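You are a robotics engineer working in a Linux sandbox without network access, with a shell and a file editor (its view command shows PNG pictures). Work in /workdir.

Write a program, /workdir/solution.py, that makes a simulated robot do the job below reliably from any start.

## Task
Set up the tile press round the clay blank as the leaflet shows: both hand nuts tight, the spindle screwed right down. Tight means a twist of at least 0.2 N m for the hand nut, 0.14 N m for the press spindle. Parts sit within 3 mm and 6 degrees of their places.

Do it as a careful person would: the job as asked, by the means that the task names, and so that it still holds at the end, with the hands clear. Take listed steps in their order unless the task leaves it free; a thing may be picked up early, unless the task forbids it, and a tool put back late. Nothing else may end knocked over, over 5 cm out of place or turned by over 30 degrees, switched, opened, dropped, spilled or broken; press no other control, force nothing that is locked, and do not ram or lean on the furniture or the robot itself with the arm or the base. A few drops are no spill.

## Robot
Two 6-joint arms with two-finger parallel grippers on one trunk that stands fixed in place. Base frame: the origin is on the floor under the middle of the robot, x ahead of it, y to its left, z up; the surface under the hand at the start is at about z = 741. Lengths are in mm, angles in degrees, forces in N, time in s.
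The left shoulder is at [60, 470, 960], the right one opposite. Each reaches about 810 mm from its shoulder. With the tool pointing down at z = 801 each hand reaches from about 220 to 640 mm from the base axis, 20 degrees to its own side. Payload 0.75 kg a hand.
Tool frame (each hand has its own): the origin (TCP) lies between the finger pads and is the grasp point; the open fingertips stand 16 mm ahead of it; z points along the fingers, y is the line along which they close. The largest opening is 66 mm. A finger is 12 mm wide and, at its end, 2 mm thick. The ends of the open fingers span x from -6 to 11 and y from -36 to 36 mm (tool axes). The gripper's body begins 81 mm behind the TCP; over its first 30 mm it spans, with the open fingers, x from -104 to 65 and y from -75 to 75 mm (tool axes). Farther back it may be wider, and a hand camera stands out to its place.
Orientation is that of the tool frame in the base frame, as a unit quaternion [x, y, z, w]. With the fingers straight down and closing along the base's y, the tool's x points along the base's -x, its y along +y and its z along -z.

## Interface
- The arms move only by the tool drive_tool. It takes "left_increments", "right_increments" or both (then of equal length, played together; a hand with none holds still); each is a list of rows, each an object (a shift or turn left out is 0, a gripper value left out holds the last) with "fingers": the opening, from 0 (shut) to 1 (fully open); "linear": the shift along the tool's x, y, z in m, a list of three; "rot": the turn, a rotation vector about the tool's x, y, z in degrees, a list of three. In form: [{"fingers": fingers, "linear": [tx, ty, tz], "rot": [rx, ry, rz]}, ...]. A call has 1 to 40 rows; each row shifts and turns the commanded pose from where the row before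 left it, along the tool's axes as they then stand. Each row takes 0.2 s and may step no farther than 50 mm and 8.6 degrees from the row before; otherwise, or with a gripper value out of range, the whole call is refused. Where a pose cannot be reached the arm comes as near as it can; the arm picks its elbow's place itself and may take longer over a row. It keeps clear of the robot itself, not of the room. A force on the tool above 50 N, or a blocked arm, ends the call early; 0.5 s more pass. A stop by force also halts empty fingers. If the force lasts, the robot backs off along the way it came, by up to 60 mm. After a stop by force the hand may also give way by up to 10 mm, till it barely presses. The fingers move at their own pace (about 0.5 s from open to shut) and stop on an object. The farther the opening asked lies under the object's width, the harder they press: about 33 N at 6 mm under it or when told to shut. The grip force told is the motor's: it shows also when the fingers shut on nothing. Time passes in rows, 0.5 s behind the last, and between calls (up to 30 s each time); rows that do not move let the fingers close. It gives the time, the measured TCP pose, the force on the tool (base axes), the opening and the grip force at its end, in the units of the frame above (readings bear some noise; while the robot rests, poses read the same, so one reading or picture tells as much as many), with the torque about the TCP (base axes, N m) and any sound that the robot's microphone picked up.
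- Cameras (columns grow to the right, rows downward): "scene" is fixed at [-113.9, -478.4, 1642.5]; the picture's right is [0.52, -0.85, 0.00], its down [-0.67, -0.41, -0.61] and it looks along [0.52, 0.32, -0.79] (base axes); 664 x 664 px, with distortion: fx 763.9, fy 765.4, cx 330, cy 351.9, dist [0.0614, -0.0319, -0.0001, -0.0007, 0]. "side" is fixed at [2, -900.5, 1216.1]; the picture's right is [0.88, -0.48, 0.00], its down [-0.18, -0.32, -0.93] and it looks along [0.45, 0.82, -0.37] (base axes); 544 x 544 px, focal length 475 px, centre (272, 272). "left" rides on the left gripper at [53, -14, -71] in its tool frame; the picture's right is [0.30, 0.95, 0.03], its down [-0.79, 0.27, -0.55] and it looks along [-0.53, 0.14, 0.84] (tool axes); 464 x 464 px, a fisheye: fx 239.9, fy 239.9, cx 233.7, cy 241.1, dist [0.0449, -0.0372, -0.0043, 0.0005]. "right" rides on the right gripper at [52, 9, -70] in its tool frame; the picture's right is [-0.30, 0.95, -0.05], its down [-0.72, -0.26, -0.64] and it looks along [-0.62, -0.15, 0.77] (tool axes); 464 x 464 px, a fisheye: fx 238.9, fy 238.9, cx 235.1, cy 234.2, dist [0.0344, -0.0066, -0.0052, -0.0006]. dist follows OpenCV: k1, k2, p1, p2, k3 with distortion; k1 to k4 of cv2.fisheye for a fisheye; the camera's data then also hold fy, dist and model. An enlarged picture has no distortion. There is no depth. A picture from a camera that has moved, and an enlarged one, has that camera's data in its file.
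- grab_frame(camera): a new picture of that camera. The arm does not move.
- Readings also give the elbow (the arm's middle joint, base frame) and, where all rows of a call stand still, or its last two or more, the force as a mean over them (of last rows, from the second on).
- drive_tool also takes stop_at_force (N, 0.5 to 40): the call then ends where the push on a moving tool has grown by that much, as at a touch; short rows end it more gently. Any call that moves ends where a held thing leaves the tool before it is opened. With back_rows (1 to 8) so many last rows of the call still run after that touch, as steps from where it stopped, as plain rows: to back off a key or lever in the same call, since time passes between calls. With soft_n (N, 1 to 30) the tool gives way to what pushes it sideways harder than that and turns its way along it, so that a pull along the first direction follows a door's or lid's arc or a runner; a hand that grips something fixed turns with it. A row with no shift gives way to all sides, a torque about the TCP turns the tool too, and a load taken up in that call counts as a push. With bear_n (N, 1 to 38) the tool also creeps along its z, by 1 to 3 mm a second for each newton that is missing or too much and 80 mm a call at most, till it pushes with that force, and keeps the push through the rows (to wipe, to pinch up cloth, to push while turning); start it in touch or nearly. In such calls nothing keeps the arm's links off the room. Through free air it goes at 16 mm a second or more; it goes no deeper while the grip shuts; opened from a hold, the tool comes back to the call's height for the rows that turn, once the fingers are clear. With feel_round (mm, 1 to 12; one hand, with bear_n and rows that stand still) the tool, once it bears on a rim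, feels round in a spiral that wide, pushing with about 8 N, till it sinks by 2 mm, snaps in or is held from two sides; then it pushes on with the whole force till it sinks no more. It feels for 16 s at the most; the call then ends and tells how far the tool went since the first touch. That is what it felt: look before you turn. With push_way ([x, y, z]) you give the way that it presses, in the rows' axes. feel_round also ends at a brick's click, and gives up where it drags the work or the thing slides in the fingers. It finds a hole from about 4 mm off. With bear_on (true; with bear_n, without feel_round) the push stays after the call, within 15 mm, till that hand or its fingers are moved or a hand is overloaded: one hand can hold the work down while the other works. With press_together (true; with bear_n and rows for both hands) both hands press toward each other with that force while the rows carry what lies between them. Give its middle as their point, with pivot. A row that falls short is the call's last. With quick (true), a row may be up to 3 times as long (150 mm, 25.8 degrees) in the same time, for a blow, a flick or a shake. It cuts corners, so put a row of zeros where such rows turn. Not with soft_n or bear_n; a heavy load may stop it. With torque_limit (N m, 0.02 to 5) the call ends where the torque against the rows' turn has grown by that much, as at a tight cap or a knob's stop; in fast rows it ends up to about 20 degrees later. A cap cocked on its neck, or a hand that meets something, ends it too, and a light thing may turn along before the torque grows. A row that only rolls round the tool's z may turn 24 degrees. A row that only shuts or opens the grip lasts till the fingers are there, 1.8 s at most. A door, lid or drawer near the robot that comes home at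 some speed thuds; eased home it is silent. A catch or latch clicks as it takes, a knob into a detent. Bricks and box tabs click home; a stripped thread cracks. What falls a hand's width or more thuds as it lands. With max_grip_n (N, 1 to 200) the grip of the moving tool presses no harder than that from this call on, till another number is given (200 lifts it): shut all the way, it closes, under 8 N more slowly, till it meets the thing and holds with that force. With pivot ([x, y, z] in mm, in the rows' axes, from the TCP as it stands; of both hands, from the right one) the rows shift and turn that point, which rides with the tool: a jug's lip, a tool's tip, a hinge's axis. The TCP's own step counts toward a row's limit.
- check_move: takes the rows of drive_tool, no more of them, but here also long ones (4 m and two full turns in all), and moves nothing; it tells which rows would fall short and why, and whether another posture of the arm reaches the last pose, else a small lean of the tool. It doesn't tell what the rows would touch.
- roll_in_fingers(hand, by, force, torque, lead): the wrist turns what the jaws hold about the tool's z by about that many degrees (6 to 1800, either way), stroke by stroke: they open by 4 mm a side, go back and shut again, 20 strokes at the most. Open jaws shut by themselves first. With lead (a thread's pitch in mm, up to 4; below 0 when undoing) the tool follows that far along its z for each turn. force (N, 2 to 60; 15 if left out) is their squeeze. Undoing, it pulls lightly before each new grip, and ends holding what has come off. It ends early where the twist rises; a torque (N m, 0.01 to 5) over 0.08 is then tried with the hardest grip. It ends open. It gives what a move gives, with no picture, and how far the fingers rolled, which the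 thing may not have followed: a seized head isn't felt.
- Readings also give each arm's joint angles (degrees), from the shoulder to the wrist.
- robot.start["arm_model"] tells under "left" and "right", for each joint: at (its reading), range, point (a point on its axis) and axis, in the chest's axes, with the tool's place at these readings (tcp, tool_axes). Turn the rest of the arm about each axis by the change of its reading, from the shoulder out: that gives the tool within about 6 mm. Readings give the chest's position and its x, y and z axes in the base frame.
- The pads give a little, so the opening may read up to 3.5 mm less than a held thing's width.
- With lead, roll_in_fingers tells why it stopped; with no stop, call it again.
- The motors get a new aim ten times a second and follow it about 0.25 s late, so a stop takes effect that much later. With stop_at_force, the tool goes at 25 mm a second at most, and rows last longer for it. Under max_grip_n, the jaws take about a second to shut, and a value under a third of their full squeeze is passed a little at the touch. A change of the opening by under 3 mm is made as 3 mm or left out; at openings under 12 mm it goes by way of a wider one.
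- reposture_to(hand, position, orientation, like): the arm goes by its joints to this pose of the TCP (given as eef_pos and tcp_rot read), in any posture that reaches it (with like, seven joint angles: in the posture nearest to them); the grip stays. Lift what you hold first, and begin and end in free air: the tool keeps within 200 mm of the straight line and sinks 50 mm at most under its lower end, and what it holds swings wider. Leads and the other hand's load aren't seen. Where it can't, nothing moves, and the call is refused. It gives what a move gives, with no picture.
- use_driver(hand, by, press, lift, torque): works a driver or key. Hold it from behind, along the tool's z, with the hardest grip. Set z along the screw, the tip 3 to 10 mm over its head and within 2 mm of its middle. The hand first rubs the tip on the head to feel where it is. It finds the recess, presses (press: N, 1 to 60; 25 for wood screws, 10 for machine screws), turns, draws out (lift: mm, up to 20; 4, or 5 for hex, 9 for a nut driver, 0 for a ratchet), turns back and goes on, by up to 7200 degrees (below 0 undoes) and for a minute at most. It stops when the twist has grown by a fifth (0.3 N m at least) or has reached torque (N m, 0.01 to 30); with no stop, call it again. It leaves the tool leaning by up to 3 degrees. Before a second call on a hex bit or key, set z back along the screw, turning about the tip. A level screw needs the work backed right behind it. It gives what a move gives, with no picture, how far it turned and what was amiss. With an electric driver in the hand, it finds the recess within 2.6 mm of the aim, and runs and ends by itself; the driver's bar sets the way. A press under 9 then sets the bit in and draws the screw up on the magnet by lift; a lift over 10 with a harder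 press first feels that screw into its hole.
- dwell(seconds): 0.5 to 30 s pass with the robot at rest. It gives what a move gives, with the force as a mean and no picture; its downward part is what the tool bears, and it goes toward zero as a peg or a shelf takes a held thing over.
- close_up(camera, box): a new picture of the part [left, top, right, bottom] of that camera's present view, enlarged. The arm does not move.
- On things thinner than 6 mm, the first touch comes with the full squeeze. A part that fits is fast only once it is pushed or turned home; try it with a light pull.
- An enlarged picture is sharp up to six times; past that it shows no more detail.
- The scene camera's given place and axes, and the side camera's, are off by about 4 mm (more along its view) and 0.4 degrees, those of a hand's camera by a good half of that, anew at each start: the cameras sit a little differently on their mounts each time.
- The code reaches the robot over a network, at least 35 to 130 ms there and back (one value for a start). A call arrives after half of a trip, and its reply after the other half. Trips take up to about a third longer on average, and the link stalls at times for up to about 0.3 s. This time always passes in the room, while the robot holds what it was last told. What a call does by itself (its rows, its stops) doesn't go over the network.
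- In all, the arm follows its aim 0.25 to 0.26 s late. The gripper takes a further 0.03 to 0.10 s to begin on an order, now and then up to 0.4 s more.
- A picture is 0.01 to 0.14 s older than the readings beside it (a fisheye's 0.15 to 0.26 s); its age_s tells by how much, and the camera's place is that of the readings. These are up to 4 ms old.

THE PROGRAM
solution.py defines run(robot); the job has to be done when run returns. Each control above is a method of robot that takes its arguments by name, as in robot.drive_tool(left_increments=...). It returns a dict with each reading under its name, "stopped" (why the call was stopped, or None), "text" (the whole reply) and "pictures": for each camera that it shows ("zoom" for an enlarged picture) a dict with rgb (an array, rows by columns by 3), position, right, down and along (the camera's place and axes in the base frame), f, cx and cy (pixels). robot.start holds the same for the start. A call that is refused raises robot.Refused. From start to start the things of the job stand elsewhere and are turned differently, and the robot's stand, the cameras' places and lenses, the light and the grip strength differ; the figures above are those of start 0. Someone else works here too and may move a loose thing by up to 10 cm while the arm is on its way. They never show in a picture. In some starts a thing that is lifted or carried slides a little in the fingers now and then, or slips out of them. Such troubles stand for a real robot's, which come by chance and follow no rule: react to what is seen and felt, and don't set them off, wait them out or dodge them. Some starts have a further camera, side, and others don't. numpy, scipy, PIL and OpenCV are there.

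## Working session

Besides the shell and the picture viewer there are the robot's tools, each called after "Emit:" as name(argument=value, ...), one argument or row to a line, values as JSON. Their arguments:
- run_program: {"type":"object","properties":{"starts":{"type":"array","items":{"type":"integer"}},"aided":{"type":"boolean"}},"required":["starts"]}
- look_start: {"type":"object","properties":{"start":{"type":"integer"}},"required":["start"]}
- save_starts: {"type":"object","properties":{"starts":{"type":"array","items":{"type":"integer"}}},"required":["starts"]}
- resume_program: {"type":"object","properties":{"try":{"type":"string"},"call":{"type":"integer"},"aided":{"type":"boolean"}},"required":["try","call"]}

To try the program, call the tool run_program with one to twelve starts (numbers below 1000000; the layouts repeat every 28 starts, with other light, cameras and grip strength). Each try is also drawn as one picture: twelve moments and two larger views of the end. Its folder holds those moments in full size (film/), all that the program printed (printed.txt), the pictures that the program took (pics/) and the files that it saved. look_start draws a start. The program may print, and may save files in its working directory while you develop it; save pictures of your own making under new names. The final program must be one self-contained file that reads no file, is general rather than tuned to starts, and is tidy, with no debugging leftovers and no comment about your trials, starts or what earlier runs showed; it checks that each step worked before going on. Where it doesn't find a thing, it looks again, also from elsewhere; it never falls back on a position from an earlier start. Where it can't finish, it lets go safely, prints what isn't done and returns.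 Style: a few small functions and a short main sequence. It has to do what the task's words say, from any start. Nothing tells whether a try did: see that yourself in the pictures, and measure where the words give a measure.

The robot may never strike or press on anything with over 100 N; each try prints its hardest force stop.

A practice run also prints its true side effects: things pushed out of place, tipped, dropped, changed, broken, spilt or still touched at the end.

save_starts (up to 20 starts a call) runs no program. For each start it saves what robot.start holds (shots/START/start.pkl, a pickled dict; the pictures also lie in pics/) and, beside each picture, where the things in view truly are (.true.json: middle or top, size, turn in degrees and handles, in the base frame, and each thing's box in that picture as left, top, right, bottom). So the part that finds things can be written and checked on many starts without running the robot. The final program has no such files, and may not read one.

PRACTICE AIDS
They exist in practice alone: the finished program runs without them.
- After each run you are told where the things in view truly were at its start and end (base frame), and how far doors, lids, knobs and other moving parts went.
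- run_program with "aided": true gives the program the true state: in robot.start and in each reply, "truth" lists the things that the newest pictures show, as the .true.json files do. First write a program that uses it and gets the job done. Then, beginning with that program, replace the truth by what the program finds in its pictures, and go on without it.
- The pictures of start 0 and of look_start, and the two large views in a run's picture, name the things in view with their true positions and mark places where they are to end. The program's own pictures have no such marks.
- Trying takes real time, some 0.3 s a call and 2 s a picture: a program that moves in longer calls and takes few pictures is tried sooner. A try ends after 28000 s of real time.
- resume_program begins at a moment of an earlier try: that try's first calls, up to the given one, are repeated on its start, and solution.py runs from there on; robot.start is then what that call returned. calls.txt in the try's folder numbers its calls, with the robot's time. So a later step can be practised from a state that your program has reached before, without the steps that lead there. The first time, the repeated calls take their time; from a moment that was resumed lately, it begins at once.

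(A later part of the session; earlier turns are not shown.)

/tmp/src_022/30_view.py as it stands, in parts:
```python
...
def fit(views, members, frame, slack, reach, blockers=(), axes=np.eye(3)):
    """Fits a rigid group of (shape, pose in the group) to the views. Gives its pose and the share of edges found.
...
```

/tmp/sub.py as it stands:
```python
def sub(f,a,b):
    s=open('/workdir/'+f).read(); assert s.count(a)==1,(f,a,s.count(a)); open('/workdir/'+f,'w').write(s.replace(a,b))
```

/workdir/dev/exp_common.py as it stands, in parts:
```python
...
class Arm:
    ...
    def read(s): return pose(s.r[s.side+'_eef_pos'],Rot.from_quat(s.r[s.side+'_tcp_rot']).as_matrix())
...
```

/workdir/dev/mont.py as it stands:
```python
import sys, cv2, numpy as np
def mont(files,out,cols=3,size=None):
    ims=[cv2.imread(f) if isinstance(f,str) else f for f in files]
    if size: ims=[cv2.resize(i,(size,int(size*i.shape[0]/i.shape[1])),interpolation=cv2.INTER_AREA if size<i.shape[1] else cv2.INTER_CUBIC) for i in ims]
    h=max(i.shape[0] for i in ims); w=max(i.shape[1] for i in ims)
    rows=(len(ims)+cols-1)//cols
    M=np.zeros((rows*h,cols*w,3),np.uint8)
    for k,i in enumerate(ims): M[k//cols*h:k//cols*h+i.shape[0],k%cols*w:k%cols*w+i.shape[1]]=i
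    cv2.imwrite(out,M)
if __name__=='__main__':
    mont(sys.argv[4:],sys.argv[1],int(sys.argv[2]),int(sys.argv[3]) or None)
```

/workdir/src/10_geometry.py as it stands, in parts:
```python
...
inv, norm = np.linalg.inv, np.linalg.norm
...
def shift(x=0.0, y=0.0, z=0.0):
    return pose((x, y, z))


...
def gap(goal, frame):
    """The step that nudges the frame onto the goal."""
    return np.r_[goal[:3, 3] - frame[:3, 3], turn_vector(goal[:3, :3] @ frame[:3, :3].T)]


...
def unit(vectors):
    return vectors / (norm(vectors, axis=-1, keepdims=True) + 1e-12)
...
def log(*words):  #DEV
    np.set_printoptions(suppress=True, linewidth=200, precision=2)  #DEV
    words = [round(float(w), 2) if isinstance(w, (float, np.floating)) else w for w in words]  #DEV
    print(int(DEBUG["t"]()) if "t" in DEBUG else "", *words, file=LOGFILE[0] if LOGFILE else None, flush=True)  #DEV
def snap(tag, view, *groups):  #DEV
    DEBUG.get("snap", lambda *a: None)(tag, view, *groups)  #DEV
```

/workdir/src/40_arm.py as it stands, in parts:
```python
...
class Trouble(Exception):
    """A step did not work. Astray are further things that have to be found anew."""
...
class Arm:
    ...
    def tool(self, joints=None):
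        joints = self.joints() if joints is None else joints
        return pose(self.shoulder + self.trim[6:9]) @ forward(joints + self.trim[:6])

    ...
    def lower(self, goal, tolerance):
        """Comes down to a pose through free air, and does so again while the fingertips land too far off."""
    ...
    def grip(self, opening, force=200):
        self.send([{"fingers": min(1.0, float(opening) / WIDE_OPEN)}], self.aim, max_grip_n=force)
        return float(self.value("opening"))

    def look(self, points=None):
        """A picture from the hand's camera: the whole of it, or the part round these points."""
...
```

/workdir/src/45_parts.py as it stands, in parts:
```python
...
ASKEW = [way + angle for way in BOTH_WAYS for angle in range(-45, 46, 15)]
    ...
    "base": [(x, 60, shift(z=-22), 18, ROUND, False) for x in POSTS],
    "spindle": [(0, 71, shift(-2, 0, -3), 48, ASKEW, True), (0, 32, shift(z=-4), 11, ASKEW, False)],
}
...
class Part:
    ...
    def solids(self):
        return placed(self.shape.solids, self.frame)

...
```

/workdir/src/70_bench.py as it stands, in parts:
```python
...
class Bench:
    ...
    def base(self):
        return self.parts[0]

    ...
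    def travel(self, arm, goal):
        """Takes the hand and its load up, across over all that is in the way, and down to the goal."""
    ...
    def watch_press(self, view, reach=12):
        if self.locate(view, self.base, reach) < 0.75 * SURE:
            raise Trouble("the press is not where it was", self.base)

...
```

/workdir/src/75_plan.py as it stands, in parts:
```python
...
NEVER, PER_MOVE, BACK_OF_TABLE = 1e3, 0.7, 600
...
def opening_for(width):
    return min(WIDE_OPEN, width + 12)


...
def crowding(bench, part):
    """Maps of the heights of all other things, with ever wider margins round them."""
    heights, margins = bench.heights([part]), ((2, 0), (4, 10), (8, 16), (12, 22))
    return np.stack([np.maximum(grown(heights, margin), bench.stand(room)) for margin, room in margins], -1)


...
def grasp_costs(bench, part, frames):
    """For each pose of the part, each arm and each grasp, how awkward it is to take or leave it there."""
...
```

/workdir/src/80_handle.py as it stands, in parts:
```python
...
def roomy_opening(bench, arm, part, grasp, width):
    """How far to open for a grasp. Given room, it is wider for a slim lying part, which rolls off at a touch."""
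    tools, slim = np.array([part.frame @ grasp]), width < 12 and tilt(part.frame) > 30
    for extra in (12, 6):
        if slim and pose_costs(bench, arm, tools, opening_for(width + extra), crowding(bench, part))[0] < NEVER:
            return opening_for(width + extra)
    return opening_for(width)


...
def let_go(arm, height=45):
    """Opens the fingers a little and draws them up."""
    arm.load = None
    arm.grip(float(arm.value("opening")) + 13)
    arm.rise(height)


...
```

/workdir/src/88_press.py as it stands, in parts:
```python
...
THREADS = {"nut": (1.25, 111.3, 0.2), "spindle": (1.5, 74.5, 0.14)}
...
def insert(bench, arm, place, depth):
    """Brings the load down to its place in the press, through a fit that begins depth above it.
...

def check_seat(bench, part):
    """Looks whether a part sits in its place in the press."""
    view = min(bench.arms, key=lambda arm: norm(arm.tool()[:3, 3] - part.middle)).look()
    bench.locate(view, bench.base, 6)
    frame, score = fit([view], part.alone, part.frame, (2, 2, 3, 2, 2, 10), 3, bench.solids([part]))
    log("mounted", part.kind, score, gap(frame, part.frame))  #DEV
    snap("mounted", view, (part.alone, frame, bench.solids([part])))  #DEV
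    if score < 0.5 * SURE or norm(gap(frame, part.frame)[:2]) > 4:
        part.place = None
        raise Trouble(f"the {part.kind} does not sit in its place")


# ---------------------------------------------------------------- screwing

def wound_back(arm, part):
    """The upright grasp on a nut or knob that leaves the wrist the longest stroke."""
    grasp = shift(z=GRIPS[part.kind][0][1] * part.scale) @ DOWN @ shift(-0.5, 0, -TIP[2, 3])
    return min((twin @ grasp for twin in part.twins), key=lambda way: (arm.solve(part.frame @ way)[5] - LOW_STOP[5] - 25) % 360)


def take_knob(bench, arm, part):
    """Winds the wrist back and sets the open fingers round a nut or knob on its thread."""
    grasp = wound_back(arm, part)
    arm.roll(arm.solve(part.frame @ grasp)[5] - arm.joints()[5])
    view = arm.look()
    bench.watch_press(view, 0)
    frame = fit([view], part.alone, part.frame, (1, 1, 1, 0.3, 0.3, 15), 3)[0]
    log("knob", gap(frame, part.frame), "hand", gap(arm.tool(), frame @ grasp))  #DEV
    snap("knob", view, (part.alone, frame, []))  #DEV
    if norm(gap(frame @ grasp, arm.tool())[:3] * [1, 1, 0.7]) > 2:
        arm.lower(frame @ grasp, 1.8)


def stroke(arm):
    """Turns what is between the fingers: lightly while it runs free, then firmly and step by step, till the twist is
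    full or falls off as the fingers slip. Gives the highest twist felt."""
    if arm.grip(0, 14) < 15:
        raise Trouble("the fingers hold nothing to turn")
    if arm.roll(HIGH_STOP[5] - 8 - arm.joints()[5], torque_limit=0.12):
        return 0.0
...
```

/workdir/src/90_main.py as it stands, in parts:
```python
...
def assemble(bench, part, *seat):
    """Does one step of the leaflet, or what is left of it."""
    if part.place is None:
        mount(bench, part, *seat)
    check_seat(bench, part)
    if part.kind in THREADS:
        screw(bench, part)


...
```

```bash
cd /workdir && ls runs/045_start168 runs/045_start168/film | head -40; cat dev/t_off.py; cat dev/t_drift.py; python3 dev/t_off.py 044 2>&1 | tail -20
```

```text
runs/045_start168:
calls.txt
film
film.png
pics
printed.txt
solution.py

runs/045_start168/film:
00_0s.png
01_42s.png
02_109s.png
03_178s.png
04_254s.png
05_357s.png
06_493s.png
07_677s.png
08_877s.png
09_1081s.png
10_1265s.png
11_1444s.png
exec(open('/workdir/dev/off.py').read())
import re
quiet()
F=lambda v:'(%4.1f %4.1f)'%tuple(v[:2])
for f in sorted(glob.glob(f'/workdir/runs/{sys.argv[1]}*/snaps.pkl')):
    run=f.split('/')[3]; b=off_bench(run); out=[]; held=None
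    for rec in snaps(run):
        if rec['tag']=='locate base' and any(a['load'] is not None for a in rec['state']['arms']): held=rec
        if rec['tag']!='mounted': continue
        v=snap_view(b,held); p=v.arm.load; k=b.parts.index(p)
        if p.kind not in('die','mould','clay','punch'): continue
        b.locate(v,b.base,0); st=[s for s in STEPS if s[0]==p.kind][0]
        seen=(v.tool@v.arm.hold)[:3,3]-apply(b.base.frame,Z*st[2]*b.scale)
        v=snap_view(b,rec); p=b.parts[k]
        bf,_=fit([v],b.base.alone,b.base.frame,(3,3,3,1,1,3),2,b.solids([b.base]))
        fr,sc=fit([v],p.alone,bf@p.place,(3,3,.1,.1,.1,5),3,b.solids([p]))
        out.append(f"{p.kind} {v.arm.side[0]}{F(seen)}>{F(gap(fr,bf@p.place))}")
    print(run[9:],' '.join(out))
exec(open('/workdir/dev/off.py').read())
import re,collections
R=collections.defaultdict(list)
for f in sorted(glob.glob(f'/workdir/runs/{sys.argv[1]}*/marks.pkl')):
    run=f.split('/')[3]; M=dict(load_all(f)); b=off_bench(run); lined=None
    for l in open(f'/workdir/runs/{run}/log.txt'):
        V=[np.array(x.split(),float) for x in re.findall(r'\[([-\d. e]*)\]',l)]
        if ' MARK step' in l: tag=l.split('MARK ')[1].strip(); bf=M[tag]['parts'][0][1]; kind=tag.split()[-1]
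        if ' plan ' in l and 'goal' in l: arm=b.arms[int(re.search(r'arm (\d)',l)[1])]; goal=V[0]; lean=float(l.split('lean')[1].split()[1])
        if ' lined ' in l: lined=V[0]
        if ' felt ' in l: felt=V[0]; force=V[1]
        if ' seen ' in l and lined is not None:
            r=(goal-arm.shoulder)*[1,1,0]; A=np.array([unit(r),np.cross(Z,unit(r))])@bf[:3,:3]
            R[kind].append(np.r_[A@lined[:3],A@(felt-lined)[:3],A@V[0][:3],V[0][2],norm(r),lean,force[2]]); lined=None
for k,v in R.items():
    v=np.array(v); print(k,len(v),'lined/drift/seen/z/r/lean/F',v.mean(0).round(1),'sd',v.std(0).round(1)[:6],'corr',np.corrcoef(v.T)[2,7:])
v=np.array(R['nut']); ins=v[:,6]<2
print('in',ins.mean(),v[ins,:6].mean(0),v[ins,:6].std(0),'\nout',v[~ins,:6].mean(0),v[~ins,:6].std(0))
152 die r( 0.7 -0.2)>( 0.6 -0.8) mould r( 1.3  0.4)>( 0.7 -0.3) clay r( 0.8  0.4)>(-1.0 -1.2) punch r( 1.4  0.2)>( 1.2  0.1)
153 die l(-0.3  0.6)>(-0.5  1.6) mould l( 0.6 -0.4)>(-0.0  0.0) clay l(-0.8  2.4)>( 0.8 -0.6) punch l(-0.1 -0.9)>( 0.1 -0.8)
154 die l(-0.8  0.9)>(-0.9  0.4) mould l(-0.7 -0.9)>(-0.8 -0.9) clay l(-2.6  0.6)>( 0.5 -0.5) punch r( 1.3  0.0)>( 0.7  1.1)
155 die r(-0.2 -0.1)>( 0.0 -0.7) mould r( 0.9 -0.8)>( 0.6 -0.4) clay r( 2.0 -0.7)>( 1.2 -1.0) punch r( 0.9  0.1)>( 0.3 -0.8)
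156 die r( 0.8  0.6)>( 0.5  0.8) mould r( 0.1  0.0)>( 0.8  1.0) clay r(-2.8 -2.5)>(-0.3 -0.6) punch r( 1.5  1.4)>( 0.8  1.6)
157 die l( 1.0 -0.2)>( 0.8 -0.6) mould l( 1.3 -1.1)>( 1.1 -0.9) clay l(-0.3 -2.2)>(-0.1  0.1) punch l( 0.7  0.4)>( 0.5  0.1)
158 die l( 0.2 -0.4)>( 0.5 -1.0) mould l(-0.5  0.2)>(-0.1 -0.8) clay l( 1.0 -3.8)>(-0.4  0.9) punch l( 0.7 -0.6)>( 0.4 -0.1)
159 die l(-1.4 -0.1)>(-1.1 -0.0) mould l(-0.9 -1.4)>(-0.5 -0.9) clay l(-1.5  2.3)>( 0.1  0.5) punch r( 0.1  1.2)>(-0.1  0.5)
160 die l(-0.3 -0.4)>(-0.7 -0.4) mould l(-0.7 -0.1)>(-0.7  0.3) clay l( 3.2 -0.3)>(-0.3  0.3) punch l(-0.6 -0.9)>(-0.8 -0.3)
```

Emit:
run_program(
  starts=[170,171,172,173,174,175,176,177,178],
)

```text
start 170: the program ran to its end; ended at 1035 s after 658 calls; force stops 0; side effects: none; picture: runs/046_start170/film.png
truly, at the start (base frame, mm): press base middle [516.0, 187.0, 809.0], turned -8.0 degrees; guide pin middle [341.0, 418.0, 775.0], turned -4.0 degrees; guide pin middle [359.0, 383.0, 775.0], turned 127.0 degrees; flower die middle [640.0, 383.0, 754.0], turned 45.0 degrees; tile mould middle [484.0, 373.0, 757.0], turned 30.0 degrees; clay blank middle [412.0, 478.0, 753.0], turned 66.0 degrees; square punch middle [429.0, -41.0, 761.0], turned 175.0 degrees; press crossbar middle [351.0, 140.0, 757.0], turned 101.0 degrees; hand nut middle [413.0, 23.0, 755.0], turned -125.0 degrees; hand nut middle [320.0, -68.0, 755.0], turned 172.0 degrees; press spindle middle [546.0, 28.0, 763.0], turned 160.0 degrees; spindle holder middle [542.0, -77.0, 767.0], turned -122.0 degrees; pin holder middle [350.0, 401.0, 757.0], turned -62.0 degrees
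truly, at the end (base frame, mm): press base middle [391.0, 195.0, 809.0], turned -3.0 degrees; guide pin middle [354.0, 196.0, 778.0], turned -88.0 degrees; guide pin middle [429.0, 192.0, 778.0], turned -83.0 degrees; flower die middle [390.0, 194.0, 775.0], turned 177.0 degrees; tile mould middle [391.0, 193.0, 788.0], turned 177.0 degrees; clay blank middle [390.0, 194.0, 787.0], turned 179.0 degrees; square punch middle [392.0, 193.0, 806.0], turned -93.0 degrees; press crossbar middle [391.0, 194.0, 852.0], turned 178.0 degrees; hand nut middle [317.0, 198.0, 866.0], turned -76.0 degrees; hand nut middle [465.0, 191.0, 866.0], turned 58.0 degrees; press spindle middle [391.0, 194.0, 860.0], turned -91.0 degrees; pin holder middle [349.0, 401.0, 757.0], turned -62.0 degrees; folded orange t-shirt middle [519.0, 708.0, 777.0]; folded orange t-shirt middle [519.0, 699.0, 757.0]
Trying again, as the left arm was stopped: stopped in row 13 (left hand): the held thing left the tool; the commanded pose is now the measured one.
Trying again, as the mould is not where it was.
Trying again, as the left arm was stopped: stopped in row 7 (left hand): the held thing left the tool; the commanded pose is now the measured one.
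The press is set up.

start 171: the program ran to its end; ended at 1245 s after 769 calls; force stops 0; side effects: none; picture: runs/046_start171/film.png
truly, at the start (base frame, mm): press base middle [555.0, -120.0, 795.0], turned -96.0 degrees; guide pin middle [291.0, 84.0, 762.0], turned -90.0 degrees; guide pin middle [291.0, 46.0, 762.0], turned -90.0 degrees; flower die middle [529.0, 296.0, 742.0], turned 129.0 degrees; tile mould middle [525.0, 63.0, 745.0], turned 100.0 degrees; clay blank middle [443.0, 156.0, 741.0], turned 9.0 degrees; square punch middle [375.0, -147.0, 749.0], turned -99.0 degrees; press crossbar middle [345.0, -21.0, 744.0], turned 169.0 degrees; hand nut middle [373.0, -309.0, 743.0], turned -158.0 degrees; hand nut middle [292.0, -273.0, 743.0], turned 108.0 degrees; press spindle middle [455.0, -321.0, 751.0], turned -103.0 degrees; pin holder middle [291.0, 65.0, 745.0], turned -90.0 degrees; spindle holder middle [538.0, -291.0, 754.0], turned -134.0 degrees; leaflet middle [760.0, 68.0, 878.0], turned -84.0 degrees
truly, at the end (base frame, mm): press base middle [378.0, -197.0, 795.0], turned -139.0 degrees; guide pin middle [351.0, -221.0, 765.0], turned 43.0 degrees; guide pin middle [406.0, -173.0, 765.0], turned -106.0 degrees; flower die middle [379.0, -197.0, 763.0], turned 40.0 degrees; tile mould middle [378.0, -198.0, 774.0], turned 41.0 degrees; clay blank middle [379.0, -197.0, 774.0], turned 130.0 degrees; square punch middle [378.0, -198.0, 793.0], turned 131.0 degrees; press crossbar middle [379.0, -197.0, 837.0], turned 41.0 degrees; hand nut middle [432.0, -150.0, 851.0], turned 153.0 degrees; hand nut middle [324.0, -244.0, 851.0], turned 108.0 degrees; press spindle middle [379.0, -197.0,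 844.0], turned 90.0 degrees; folded orange t-shirt middle [436.0, 509.0, 765.0]; folded orange t-shirt middle [428.0, 507.0, 745.0]
Trying again, as the right arm was stopped: stopped in row 4 (right hand): the held thing left the tool; the commanded pose is now the measured one.
Trying again, as the right arm was stopped: stopped in row 6 (right hand): the held thing left the tool; the commanded pose is now the measured one.
The press is set up.

start 172: the program ran to its end; ended at 1560 s after 871 calls; force stops 0; side effects: none; picture: runs/046_start172/film.png
truly, at the start (base frame, mm): press base middle [411.0, 57.0, 794.0], turned 114.0 degrees; guide pin middle [256.0, 241.0, 761.0], turned -128.0 degrees; guide pin middle [270.0, 206.0, 761.0], turned -109.0 degrees; flower die middle [468.0, 279.0, 741.0], turned 65.0 degrees; tile mould middle [570.0, 84.0, 744.0], turned -163.0 degrees; clay blank middle [433.0, 434.0, 740.0], turned -168.0 degrees; square punch middle [580.0, -143.0, 748.0], turned 172.0 degrees; press crossbar middle [253.0, -94.0, 744.0], turned 104.0 degrees; hand nut middle [334.0, -119.0, 742.0], turned -103.0 degrees; hand nut middle [355.0, -232.0, 742.0], turned -85.0 degrees; press spindle middle [493.0, -193.0, 750.0], turned 134.0 degrees; spindle holder middle [498.0, -137.0, 754.0], turned -100.0 degrees; pin holder middle [263.0, 224.0, 744.0], turned -68.0 degrees
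truly, at the end (base frame, mm): press base middle [353.0, 43.0, 794.0], turned 88.0 degrees; guide pin middle [352.0, 7.0, 764.0], turned -58.0 degrees; guide pin middle [354.0, 79.0, 764.0], turned 99.0 degrees; flower die middle [353.0, 43.0, 762.0], turned -92.0 degrees; tile mould middle [353.0, 44.0, 773.0], turned 88.0 degrees; clay blank middle [352.0, 43.0, 773.0], turned 88.0 degrees; square punch middle [354.0, 45.0, 791.0], turned 178.0 degrees; press crossbar middle [353.0, 43.0, 835.0], turned 88.0 degrees; hand nut middle [355.0, 113.0, 849.0], turned -110.0 degrees; hand nut middle [350.0, -28.0, 849.0], turned -139.0 degrees; press spindle middle [353.0, 43.0, 843.0], turned -105.0 degrees; folded orange t-shirt middle [357.0, 632.0, 764.0]; folded orange t-shirt middle [352.0, 625.0, 744.0]; pin holder middle [262.0, 224.0, 744.0], turned -68.0 degrees
Trying again, as the left arm was stopped: stopped in row 5 (left hand): the held thing left the tool; the commanded pose is now the measured one.
Trying again, as the right arm was stopped: stopped in row 7 (right hand): the held thing left the tool; the commanded pose is now the measured one.
Trying again, as the fingers did not get hold of the spindle.
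Trying again, as the fingers did not get hold of the spindle.
Trying again, as the right arm does not get to [ 491. -197.  751.].
The press is set up.

start 173: the program ran to its end; ended at 1265 s after 720 calls; force stops 0; side effects: none; picture: runs/046_start173/film.png
truly, at the start (base frame, mm): press base middle [496.0, 100.0, 791.0], turned -155.0 degrees; guide pin middle [280.0, 278.0, 758.0], turned -81.0 degrees; guide pin middle [286.0, 240.0, 758.0], turned -81.0 degrees; flower die middle [551.0, 248.0, 737.0], turned -70.0 degrees; tile mould middle [411.0, 235.0, 740.0], turned 159.0 degrees; clay blank middle [364.0, 333.0, 736.0], turned -90.0 degrees; square punch middle [354.0, -100.0, 744.0], turned -172.0 degrees; press crossbar middle [314.0, 89.0, 740.0], turned 81.0 degrees; hand nut middle [408.0, -55.0, 738.0], turned -67.0 degrees; hand nut middle [423.0, -130.0, 738.0], turned 50.0 degrees; press spindle middle [586.0, -63.0, 746.0], turned -32.0 degrees; pin holder middle [283.0, 259.0, 740.0], turned -81.0 degrees; spindle holder middle [518.0, -111.0, 764.0], turned -43.0 degrees; leaflet middle [754.0, 188.0, 866.0], turned -87.0 degrees
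truly, at the end (base frame, mm): press base middle [370.0, 114.0, 791.0], turned -178.0 degrees; guide pin middle [333.0, 113.0, 761.0], turned -89.0 degrees; guide pin middle [406.0, 115.0, 761.0], turned 97.0 degrees; flower die middle [369.0, 114.0, 758.0], turned 2.0 degrees; tile mould middle [369.0, 113.0, 770.0], turned -178.0 degrees; clay blank middle [368.0, 113.0, 770.0], turned -88.0 degrees; square punch middle [369.0, 113.0, 789.0], turned 2.0 degrees; press crossbar middle [370.0, 113.0, 833.0], turned -178.0 degrees; hand nut middle [298.0, 111.0, 847.0], turned -19.0 degrees; hand nut middle [443.0, 117.0, 847.0], turned 159.0 degrees; press spindle middle [370.0, 113.0, 841.0], turned -132.0 degrees; folded orange t-shirt middle [400.0, 717.0, 760.0]; pin holder middle [282.0, 260.0, 740.0], turned -82.0 degrees; folded orange t-shirt middle [400.0, 708.0, 740.0]
Trying again, as the spindle is not where it was.
Trying again, as the spindle is not where it was.
The press is set up.

start 174: the program ran to its end; ended at 1022 s after 637 calls; force stops 0; side effects: none; picture: runs/046_start174/film.png
truly, at the start (base frame, mm): press base middle [480.0, 51.0, 795.0], turned 174.0 degrees; guide pin middle [365.0, 255.0, 763.0], turned -101.0 degrees; guide pin middle [346.0, 223.0, 763.0], turned -111.0 degrees; flower die middle [540.0, 273.0, 743.0], turned 146.0 degrees; tile mould middle [437.0, 382.0, 746.0], turned -21.0 degrees; clay blank middle [301.0, 467.0, 742.0], turned -167.0 degrees; square punch middle [648.0, -111.0, 750.0], turned 41.0 degrees; press crossbar middle [293.0, 50.0, 746.0], turned -81.0 degrees; hand nut middle [320.0, -89.0, 745.0], turned 102.0 degrees; hand nut middle [228.0, -179.0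, 745.0], turned -40.0 degrees; press spindle middle [416.0, -162.0, 752.0], turned 54.0 degrees; pin holder middle [355.0, 239.0, 746.0], turned -120.0 degrees; spindle holder middle [484.0, -169.0, 756.0], turned -141.0 degrees; leaflet middle [762.0, 157.0, 874.0], turned -88.0 degrees
truly, at the end (base frame, mm): press base middle [432.0, 113.0, 795.0], turned -138.0 degrees; guide pin middle [458.0, 135.0, 766.0], turned 99.0 degrees; guide pin middle [406.0, 88.0, 766.0], turned -104.0 degrees; flower die middle [432.0, 111.0, 764.0], turned 42.0 degrees; tile mould middle [432.0, 111.0, 775.0], turned -138.0 degrees; clay blank middle [432.0, 111.0, 775.0], turned 44.0 degrees; square punch middle [432.0, 110.0, 793.0], turned 42.0 degrees; press crossbar middle [432.0, 112.0, 836.0], turned 43.0 degrees; hand nut middle [381.0, 66.0, 849.0], turned 67.0 degrees; hand nut middle [483.0, 160.0, 849.0], turned 70.0 degrees; press spindle middle [432.0, 112.0, 843.0], turned -111.0 degrees; folded orange t-shirt middle [434.0, 675.0, 767.0]; folded orange t-shirt middle [427.0, 671.0, 747.0]; pin holder middle [354.0, 239.0, 746.0], turned -121.0 degrees
The press is set up.

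start 175: the program ran to its end; ended at 1288 s after 787 calls; force stops 0; side effects: none; picture: runs/046_start175/film.png
truly, at the start (base frame, mm): press base middle [480.0, 13.0, 793.0], turned -88.0 degrees; guide pin middle [332.0, 142.0, 759.0], turned -80.0 degrees; guide pin middle [340.0, 103.0, 759.0], turned 2.0 degrees; flower die middle [604.0, 34.0, 738.0], turned 134.0 degrees; tile mould middle [481.0, 163.0, 741.0], turned -6.0 degrees; clay blank middle [387.0, 270.0, 737.0], turned 135.0 degrees; square punch middle [613.0, -77.0, 745.0], turned 92.0 degrees; press crossbar middle [352.0, -126.0, 741.0], turned 62.0 degrees; hand nut middle [452.0, -195.0, 739.0], turned 93.0 degrees; hand nut middle [332.0, -269.0, 739.0], turned 142.0 degrees; press spindle middle [473.0, -294.0, 747.0], turned -133.0 degrees; pin holder middle [336.0, 122.0, 741.0], turned -79.0 degrees; spindle holder middle [553.0, -256.0, 751.0], turned -58.0 degrees
truly, at the end (base frame, mm): press base middle [485.0, 271.0, 793.0], turned -90.0 degrees; guide pin middle [485.0, 307.0, 762.0], turned -56.0 degrees; guide pin middle [485.0, 233.0, 762.0], turned -169.0 degrees; flower die middle [485.0, 270.0, 759.0], turned 90.0 degrees; tile mould middle [485.0, 269.0, 772.0], turned 90.0 degrees; clay blank middle [485.0, 270.0, 771.0], turned 180.0 degrees; square punch middle [486.0, 268.0, 790.0], turned 0.0 degrees; press crossbar middle [484.0, 270.0, 835.0], turned -90.0 degrees; hand nut middle [484.0, 344.0, 850.0], turned 172.0 degrees; hand nut middle [485.0, 198.0, 850.0], turned -175.0 degrees; press spindle middle [484.0, 270.0, 843.0], turned -97.0 degrees; folded orange t-shirt middle [435.0, 523.0, 761.0]; folded orange t-shirt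 middle [437.0, 515.0, 741.0]
The press is set up.

start 176: the program ran to its end; ended at 1190 s after 769 calls; force stops 0; side effects: none; picture: runs/046_start176/film.png
truly, at the start (base frame, mm): press base middle [580.0, 16.0, 795.0], turned -57.0 degrees; guide pin middle [324.0, 185.0, 764.0], turned -97.0 degrees; guide pin middle [348.0, 157.0, 764.0], turned 91.0 degrees; flower die middle [560.0, 212.0, 744.0], turned -56.0 degrees; tile mould middle [577.0, 312.0, 747.0], turned 169.0 degrees; clay blank middle [338.0, -171.0, 743.0], turned 106.0 degrees; square punch middle [413.0, -99.0, 751.0], turned -124.0 degrees; press crossbar middle [385.0, 25.0, 746.0], turned -165.0 degrees; hand nut middle [439.0, 218.0, 745.0], turned -29.0 degrees; hand nut middle [396.0, -182.0, 745.0], turned 16.0 degrees; press spindle middle [475.0, -221.0, 752.0], turned 72.0 degrees; pin holder middle [336.0, 171.0, 747.0], turned -50.0 degrees; folded orange t-shirt middle [421.0, 601.0, 767.0]; folded orange t-shirt middle [424.0, 593.0, 747.0]
truly, at the end (base frame, mm): press base middle [422.0, 221.0, 795.0], turned -50.0 degrees; guide pin middle [399.0, 247.0, 766.0], turned 166.0 degrees; guide pin middle [445.0, 194.0, 766.0], turned -151.0 degrees; flower die middle [422.0, 220.0, 764.0], turned 130.0 degrees; tile mould middle [422.0, 219.0, 776.0], turned 130.0 degrees; clay blank middle [424.0, 220.0, 775.0], turned -140.0 degrees; square punch middle [423.0, 220.0, 793.0], turned -50.0 degrees; press crossbar middle [422.0, 220.0, 836.0], turned -50.0 degrees; hand nut middle [466.0, 168.0, 849.0], turned -86.0 degrees; hand nut middle [377.0, 274.0, 849.0], turned 52.0 degrees; press spindle middle [422.0, 220.0, 843.0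], turned 109.0 degrees; folded orange t-shirt middle [421.0, 601.0, 767.0]; folded orange t-shirt middle [424.0, 593.0, 747.0]
The press is set up.

start 177: the program ran to its end; ended at 1095 s after 652 calls; force stops 0; side effects: none; picture: runs/046_start177/film.png
truly, at the start (base frame, mm): press base middle [518.0, 22.0, 799.0], turned -91.0 degrees; guide pin middle [327.0, 292.0, 765.0], turned -62.0 degrees; guide pin middle [346.0, 257.0, 765.0], turned -62.0 degrees; flower die middle [570.0, 299.0, 744.0], turned 83.0 degrees; tile mould middle [427.0, 273.0, 747.0], turned 124.0 degrees; clay blank middle [346.0, 421.0, 743.0], turned 148.0 degrees; square punch middle [613.0, -166.0, 751.0], turned 158.0 degrees; press crossbar middle [334.0, 61.0, 747.0], turned 110.0 degrees; hand nut middle [357.0, -79.0, 745.0], turned -10.0 degrees; hand nut middle [283.0, -160.0, 745.0], turned 157.0 degrees; press spindle middle [393.0, -158.0, 753.0], turned 105.0 degrees; pin holder middle [336.0, 275.0, 747.0], turned -62.0 degrees; spindle holder middle [521.0, -135.0, 772.0], turned -96.0 degrees
truly, at the end (base frame, mm): press base middle [479.0, 135.0, 799.0], turned -132.0 degrees; guide pin middle [453.0, 106.0, 768.0], turned -76.0 degrees; guide pin middle [504.0, 162.0, 768.0], turned 82.0 degrees; flower die middle [479.0, 134.0, 766.0], turned -132.0 degrees; tile mould middle [479.0, 135.0, 778.0], turned 48.0 degrees; clay blank middle [479.0, 134.0, 777.0], turned 48.0 degrees; square punch middle [478.0, 135.0, 797.0], turned -42.0 degrees; press crossbar middle [478.0, 134.0, 843.0], turned 48.0 degrees; hand nut middle [528.0, 190.0, 857.0], turned -150.0 degrees; hand nut middle [429.0, 79.0, 857.0], turned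 106.0 degrees; press spindle middle [478.0, 134.0, 851.0], turned 9.0 degrees; folded orange t-shirt middle [404.0, 673.0, 767.0]; folded orange t-shirt middle [405.0, 665.0, 747.0]; pin holder middle [334.0, 277.0, 747.0], turned -62.0 degrees
The press is set up.

start 178: the program ran to its end; ended at 1313 s after 755 calls; force stops 0; side effects: none; picture: runs/046_start178/film.png
truly, at the start (base frame, mm): press base middle [566.0, 58.0, 808.0], turned 96.0 degrees; guide pin middle [393.0, 227.0, 774.0], turned -88.0 degrees; guide pin middle [395.0, 187.0, 774.0], turned -88.0 degrees; flower die middle [495.0, 282.0, 753.0], turned 9.0 degrees; tile mould middle [431.0, 378.0, 756.0], turned -102.0 degrees; clay blank middle [355.0, -137.0, 752.0], turned -18.0 degrees; square punch middle [595.0, -102.0, 760.0], turned -135.0 degrees; press crossbar middle [345.0, 17.0, 756.0], turned -95.0 degrees; hand nut middle [403.0, -211.0, 754.0], turned -128.0 degrees; hand nut middle [354.0, 274.0, 754.0], turned 29.0 degrees; press spindle middle [502.0, -78.0, 762.0], turned 33.0 degrees; pin holder middle [394.0, 207.0, 756.0], turned -88.0 degrees; spindle holder middle [565.0, -235.0, 781.0], turned -83.0 degrees
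truly, at the end (base frame, mm): press base middle [497.0, 177.0, 808.0], turned 58.0 degrees; guide pin middle [478.0, 145.0, 777.0], turned -32.0 degrees; guide pin middle [517.0, 209.0, 777.0], turned 89.0 degrees; flower die middle [497.0, 177.0, 775.0], turned 58.0 degrees; tile mould middle [498.0, 177.0, 787.0], turned 58.0 degrees; clay blank middle [498.0, 178.0, 786.0], turned -122.0 degrees; square punch middle [498.0, 176.0, 806.0], turned -32.0 degrees; press crossbar middle [497.0, 178.0, 851.0], turned 58.0 degrees; hand nut middle [459.0, 114.0, 866.0], turned -97.0 degrees; hand nut middle [536.0, 240.0, 866.0], turned -137.0 degrees; press spindle middle [497.0, 178.0, 859.0], turned 144.0 degrees; folded orange t-shirt middle [535.0, 569.0, 776.0]; folded orange t-shirt middle [527.0, 567.0, 756.0]; pin holder middle [391.0, 207.0, 756.0], turned -87.0 degrees
Trying again, as the left arm was stopped: stopped in row 6 (left hand): the held thing left the tool; the commanded pose is now the measured one.
Trying again, as the nut is not where it was.
The press is set up.
```

```bash
cd /workdir && ls runs/046_start172/pics | wc -l; ls runs/046_start172/pics | tail -4; grep -c grab_frame runs/046_start172/calls.txt; python3 - <<'E'
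import json,glob,os,sys,cv2
sys.path.insert(0,'dev')
from mont import mont
fs=sorted(glob.glob('runs/046_start172/pics/*right.json'))
sel=[]
for f in fs:
    d=json.load(open(f)); p=d['position']
    if p[2]<860 and abs(p[0]-493)<110 and abs(p[1]+193)<110: sel.append(f); print(os.path.basename(f),[round(x) for x in p],end='; ')
mont([cv2.imread(f[:-4]+'png') for f in sel[-8:]],'/tmp/m.png',4,400)
E
```

```text
406
907_left.json
907_left.png
913_left.json
913_left.png
190
320_right.json [515, -158, 855]; 323_right.json [512, -158, 836]; 327_right.json [512, -156, 815]; 639_right.json [440, -190, 826]; 667_right.json [447, -190, 830]; 811_right.json [520, -233, 822]; 833_right.json [410, -255, 837]; 
```

View /tmp/m.png

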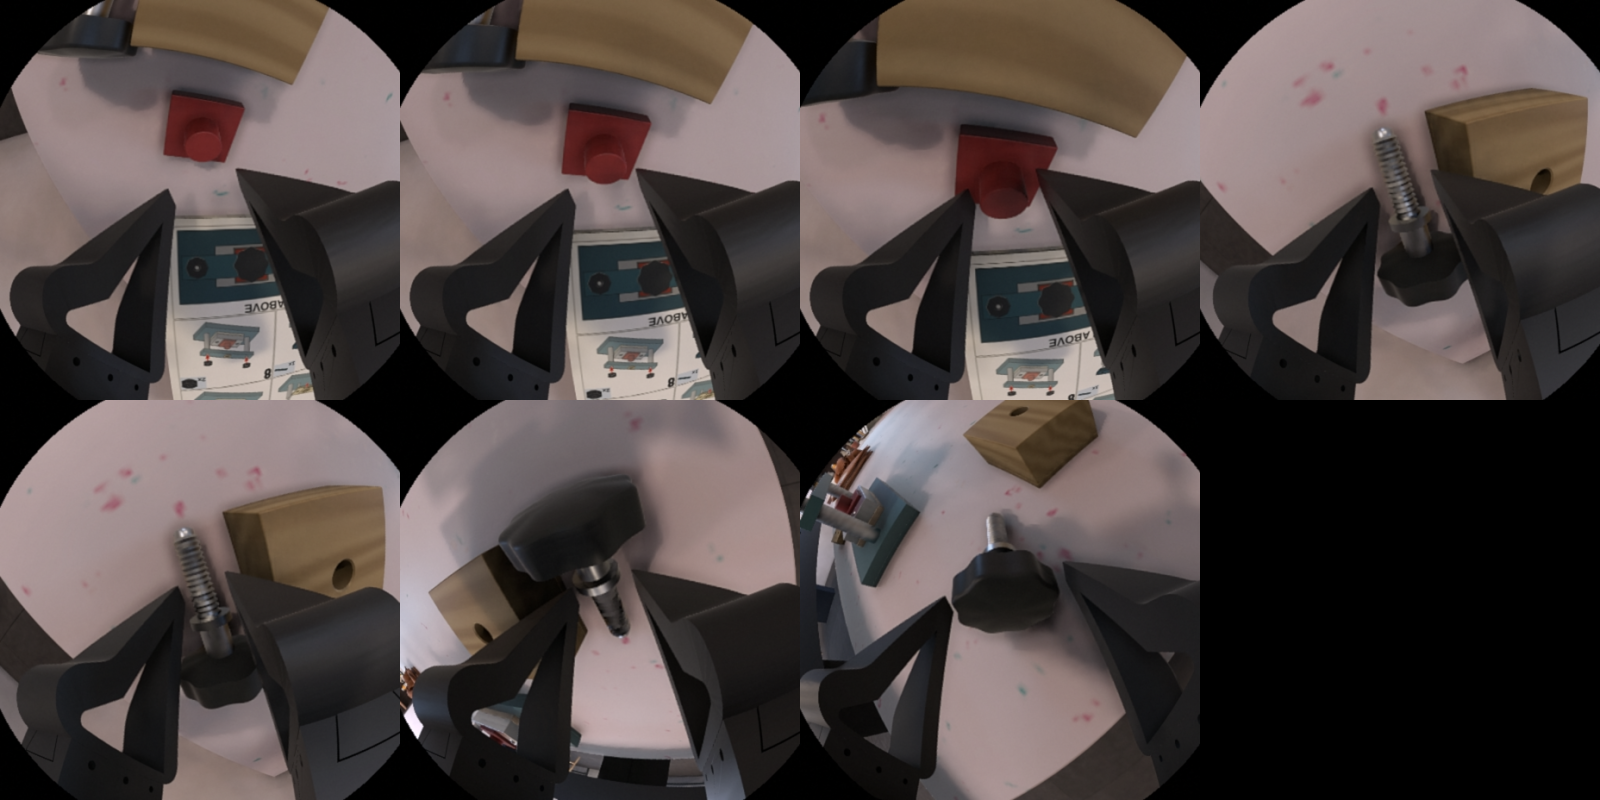

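```bash
cd /workdir && python3 - <<'E'
exec(open('dev/sub.py').read())
sub('src/45_parts.py','(0, 32, shift(z=-4), 11, ASKEW, False)','(0, 28, shift(z=-4), 11, ASKEW, False)')
sub('src/80_handle.py','''Given room, it is wider''','''Given room to spare, it is wider''')
sub('src/80_handle.py','''tools, opening_for(width + extra), crowding(bench, part))[0] < NEVER:''','''tools, opening_for(width + extra) + 5, crowding(bench, part))[0] < NEVER:''')
sub('src/88_press.py','''def check_seat(bench, part):
    """Looks whether a part sits in its place in the press."""
    view = min(bench.arms, key=lambda arm: norm(arm.tool()[:3, 3] - part.middle)).look()
''','''def nearer_hand(bench, part):
    return min(bench.arms, key=lambda arm: norm(arm.tool()[:3, 3] - part.middle))


def check_seat(bench, part):
    """Looks whether a part sits in its place in the press."""
    view = nearer_hand(bench, part).look()
''')
sub('src/88_press.py','''        raise Trouble(f"the {part.kind} does not sit in its place")
''','''        raise Trouble(f"the {part.kind} does not sit in its place")


def sight_place(bench, view, part):
    """A part's place in the press, by the base's own edges alone, and the way from the part to it."""
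    bench.watch_press(view)
    place = fit([view], bench.base.alone, bench.base.frame, (3, 3, 3, 1, 1, 3), 2, bench.solids([bench.base]))[0] @ part.place
    frame = fit([view], part.alone, place, (3, 3, 0.1, 0.1, 0.1, 5), 3, bench.solids([part]))[0]
    log("OFF", part.kind, view.arm.side, gap(frame, place)[:2], "base", gap(place, part.frame))  #DEV
    snap("off", view, (part.alone, frame, bench.solids([part])), (bench.base.alone, place @ inv(part.place), bench.solids([bench.base])))  #DEV
    return place, gap(place, frame)[:2]


def centre(bench, part):
    """Brings a part that has play in its fit onto its place, by shutting the fingers round it there."""
    arm = nearer_hand(bench, part)
    grasps, widths, _ = part.grasps(arm)
    for tolerance in (1.2, 1.2, 1.6, 2.4):
        place, way = sight_place(bench, arm.look(), part)
        if norm(way) < tolerance:
            return
        closing = abs((place @ grasps)[:, :2, 1] @ unit(way))
        grasp = grasps[np.argmin(grasp_costs(bench, part, [place])[0, bench.arms.index(arm)] - 3 * closing)]
        arm.grip(opening_for(widths[0]))
        bench.travel(arm, shift(z=45) @ place @ grasp)
        arm.lower(sight_place(bench, arm.look(), part)[0] @ grasp, 0.5)
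        arm.grip(0, 14)
        let_go(arm)
    raise Trouble(f"the {part.kind} does not come onto its place")
''')
sub('src/90_main.py','''    if part.kind in THREADS:
''','''    if part.kind == "punch":
        centre(bench, part)
    if part.kind in THREADS:
''')
E
cat > dev/x_stop.py <<'E'

STEPS = STEPS[:6]
E
dev/build.sh dev/hooks.py dev/x_stop.py
```

```text
(no output)
```

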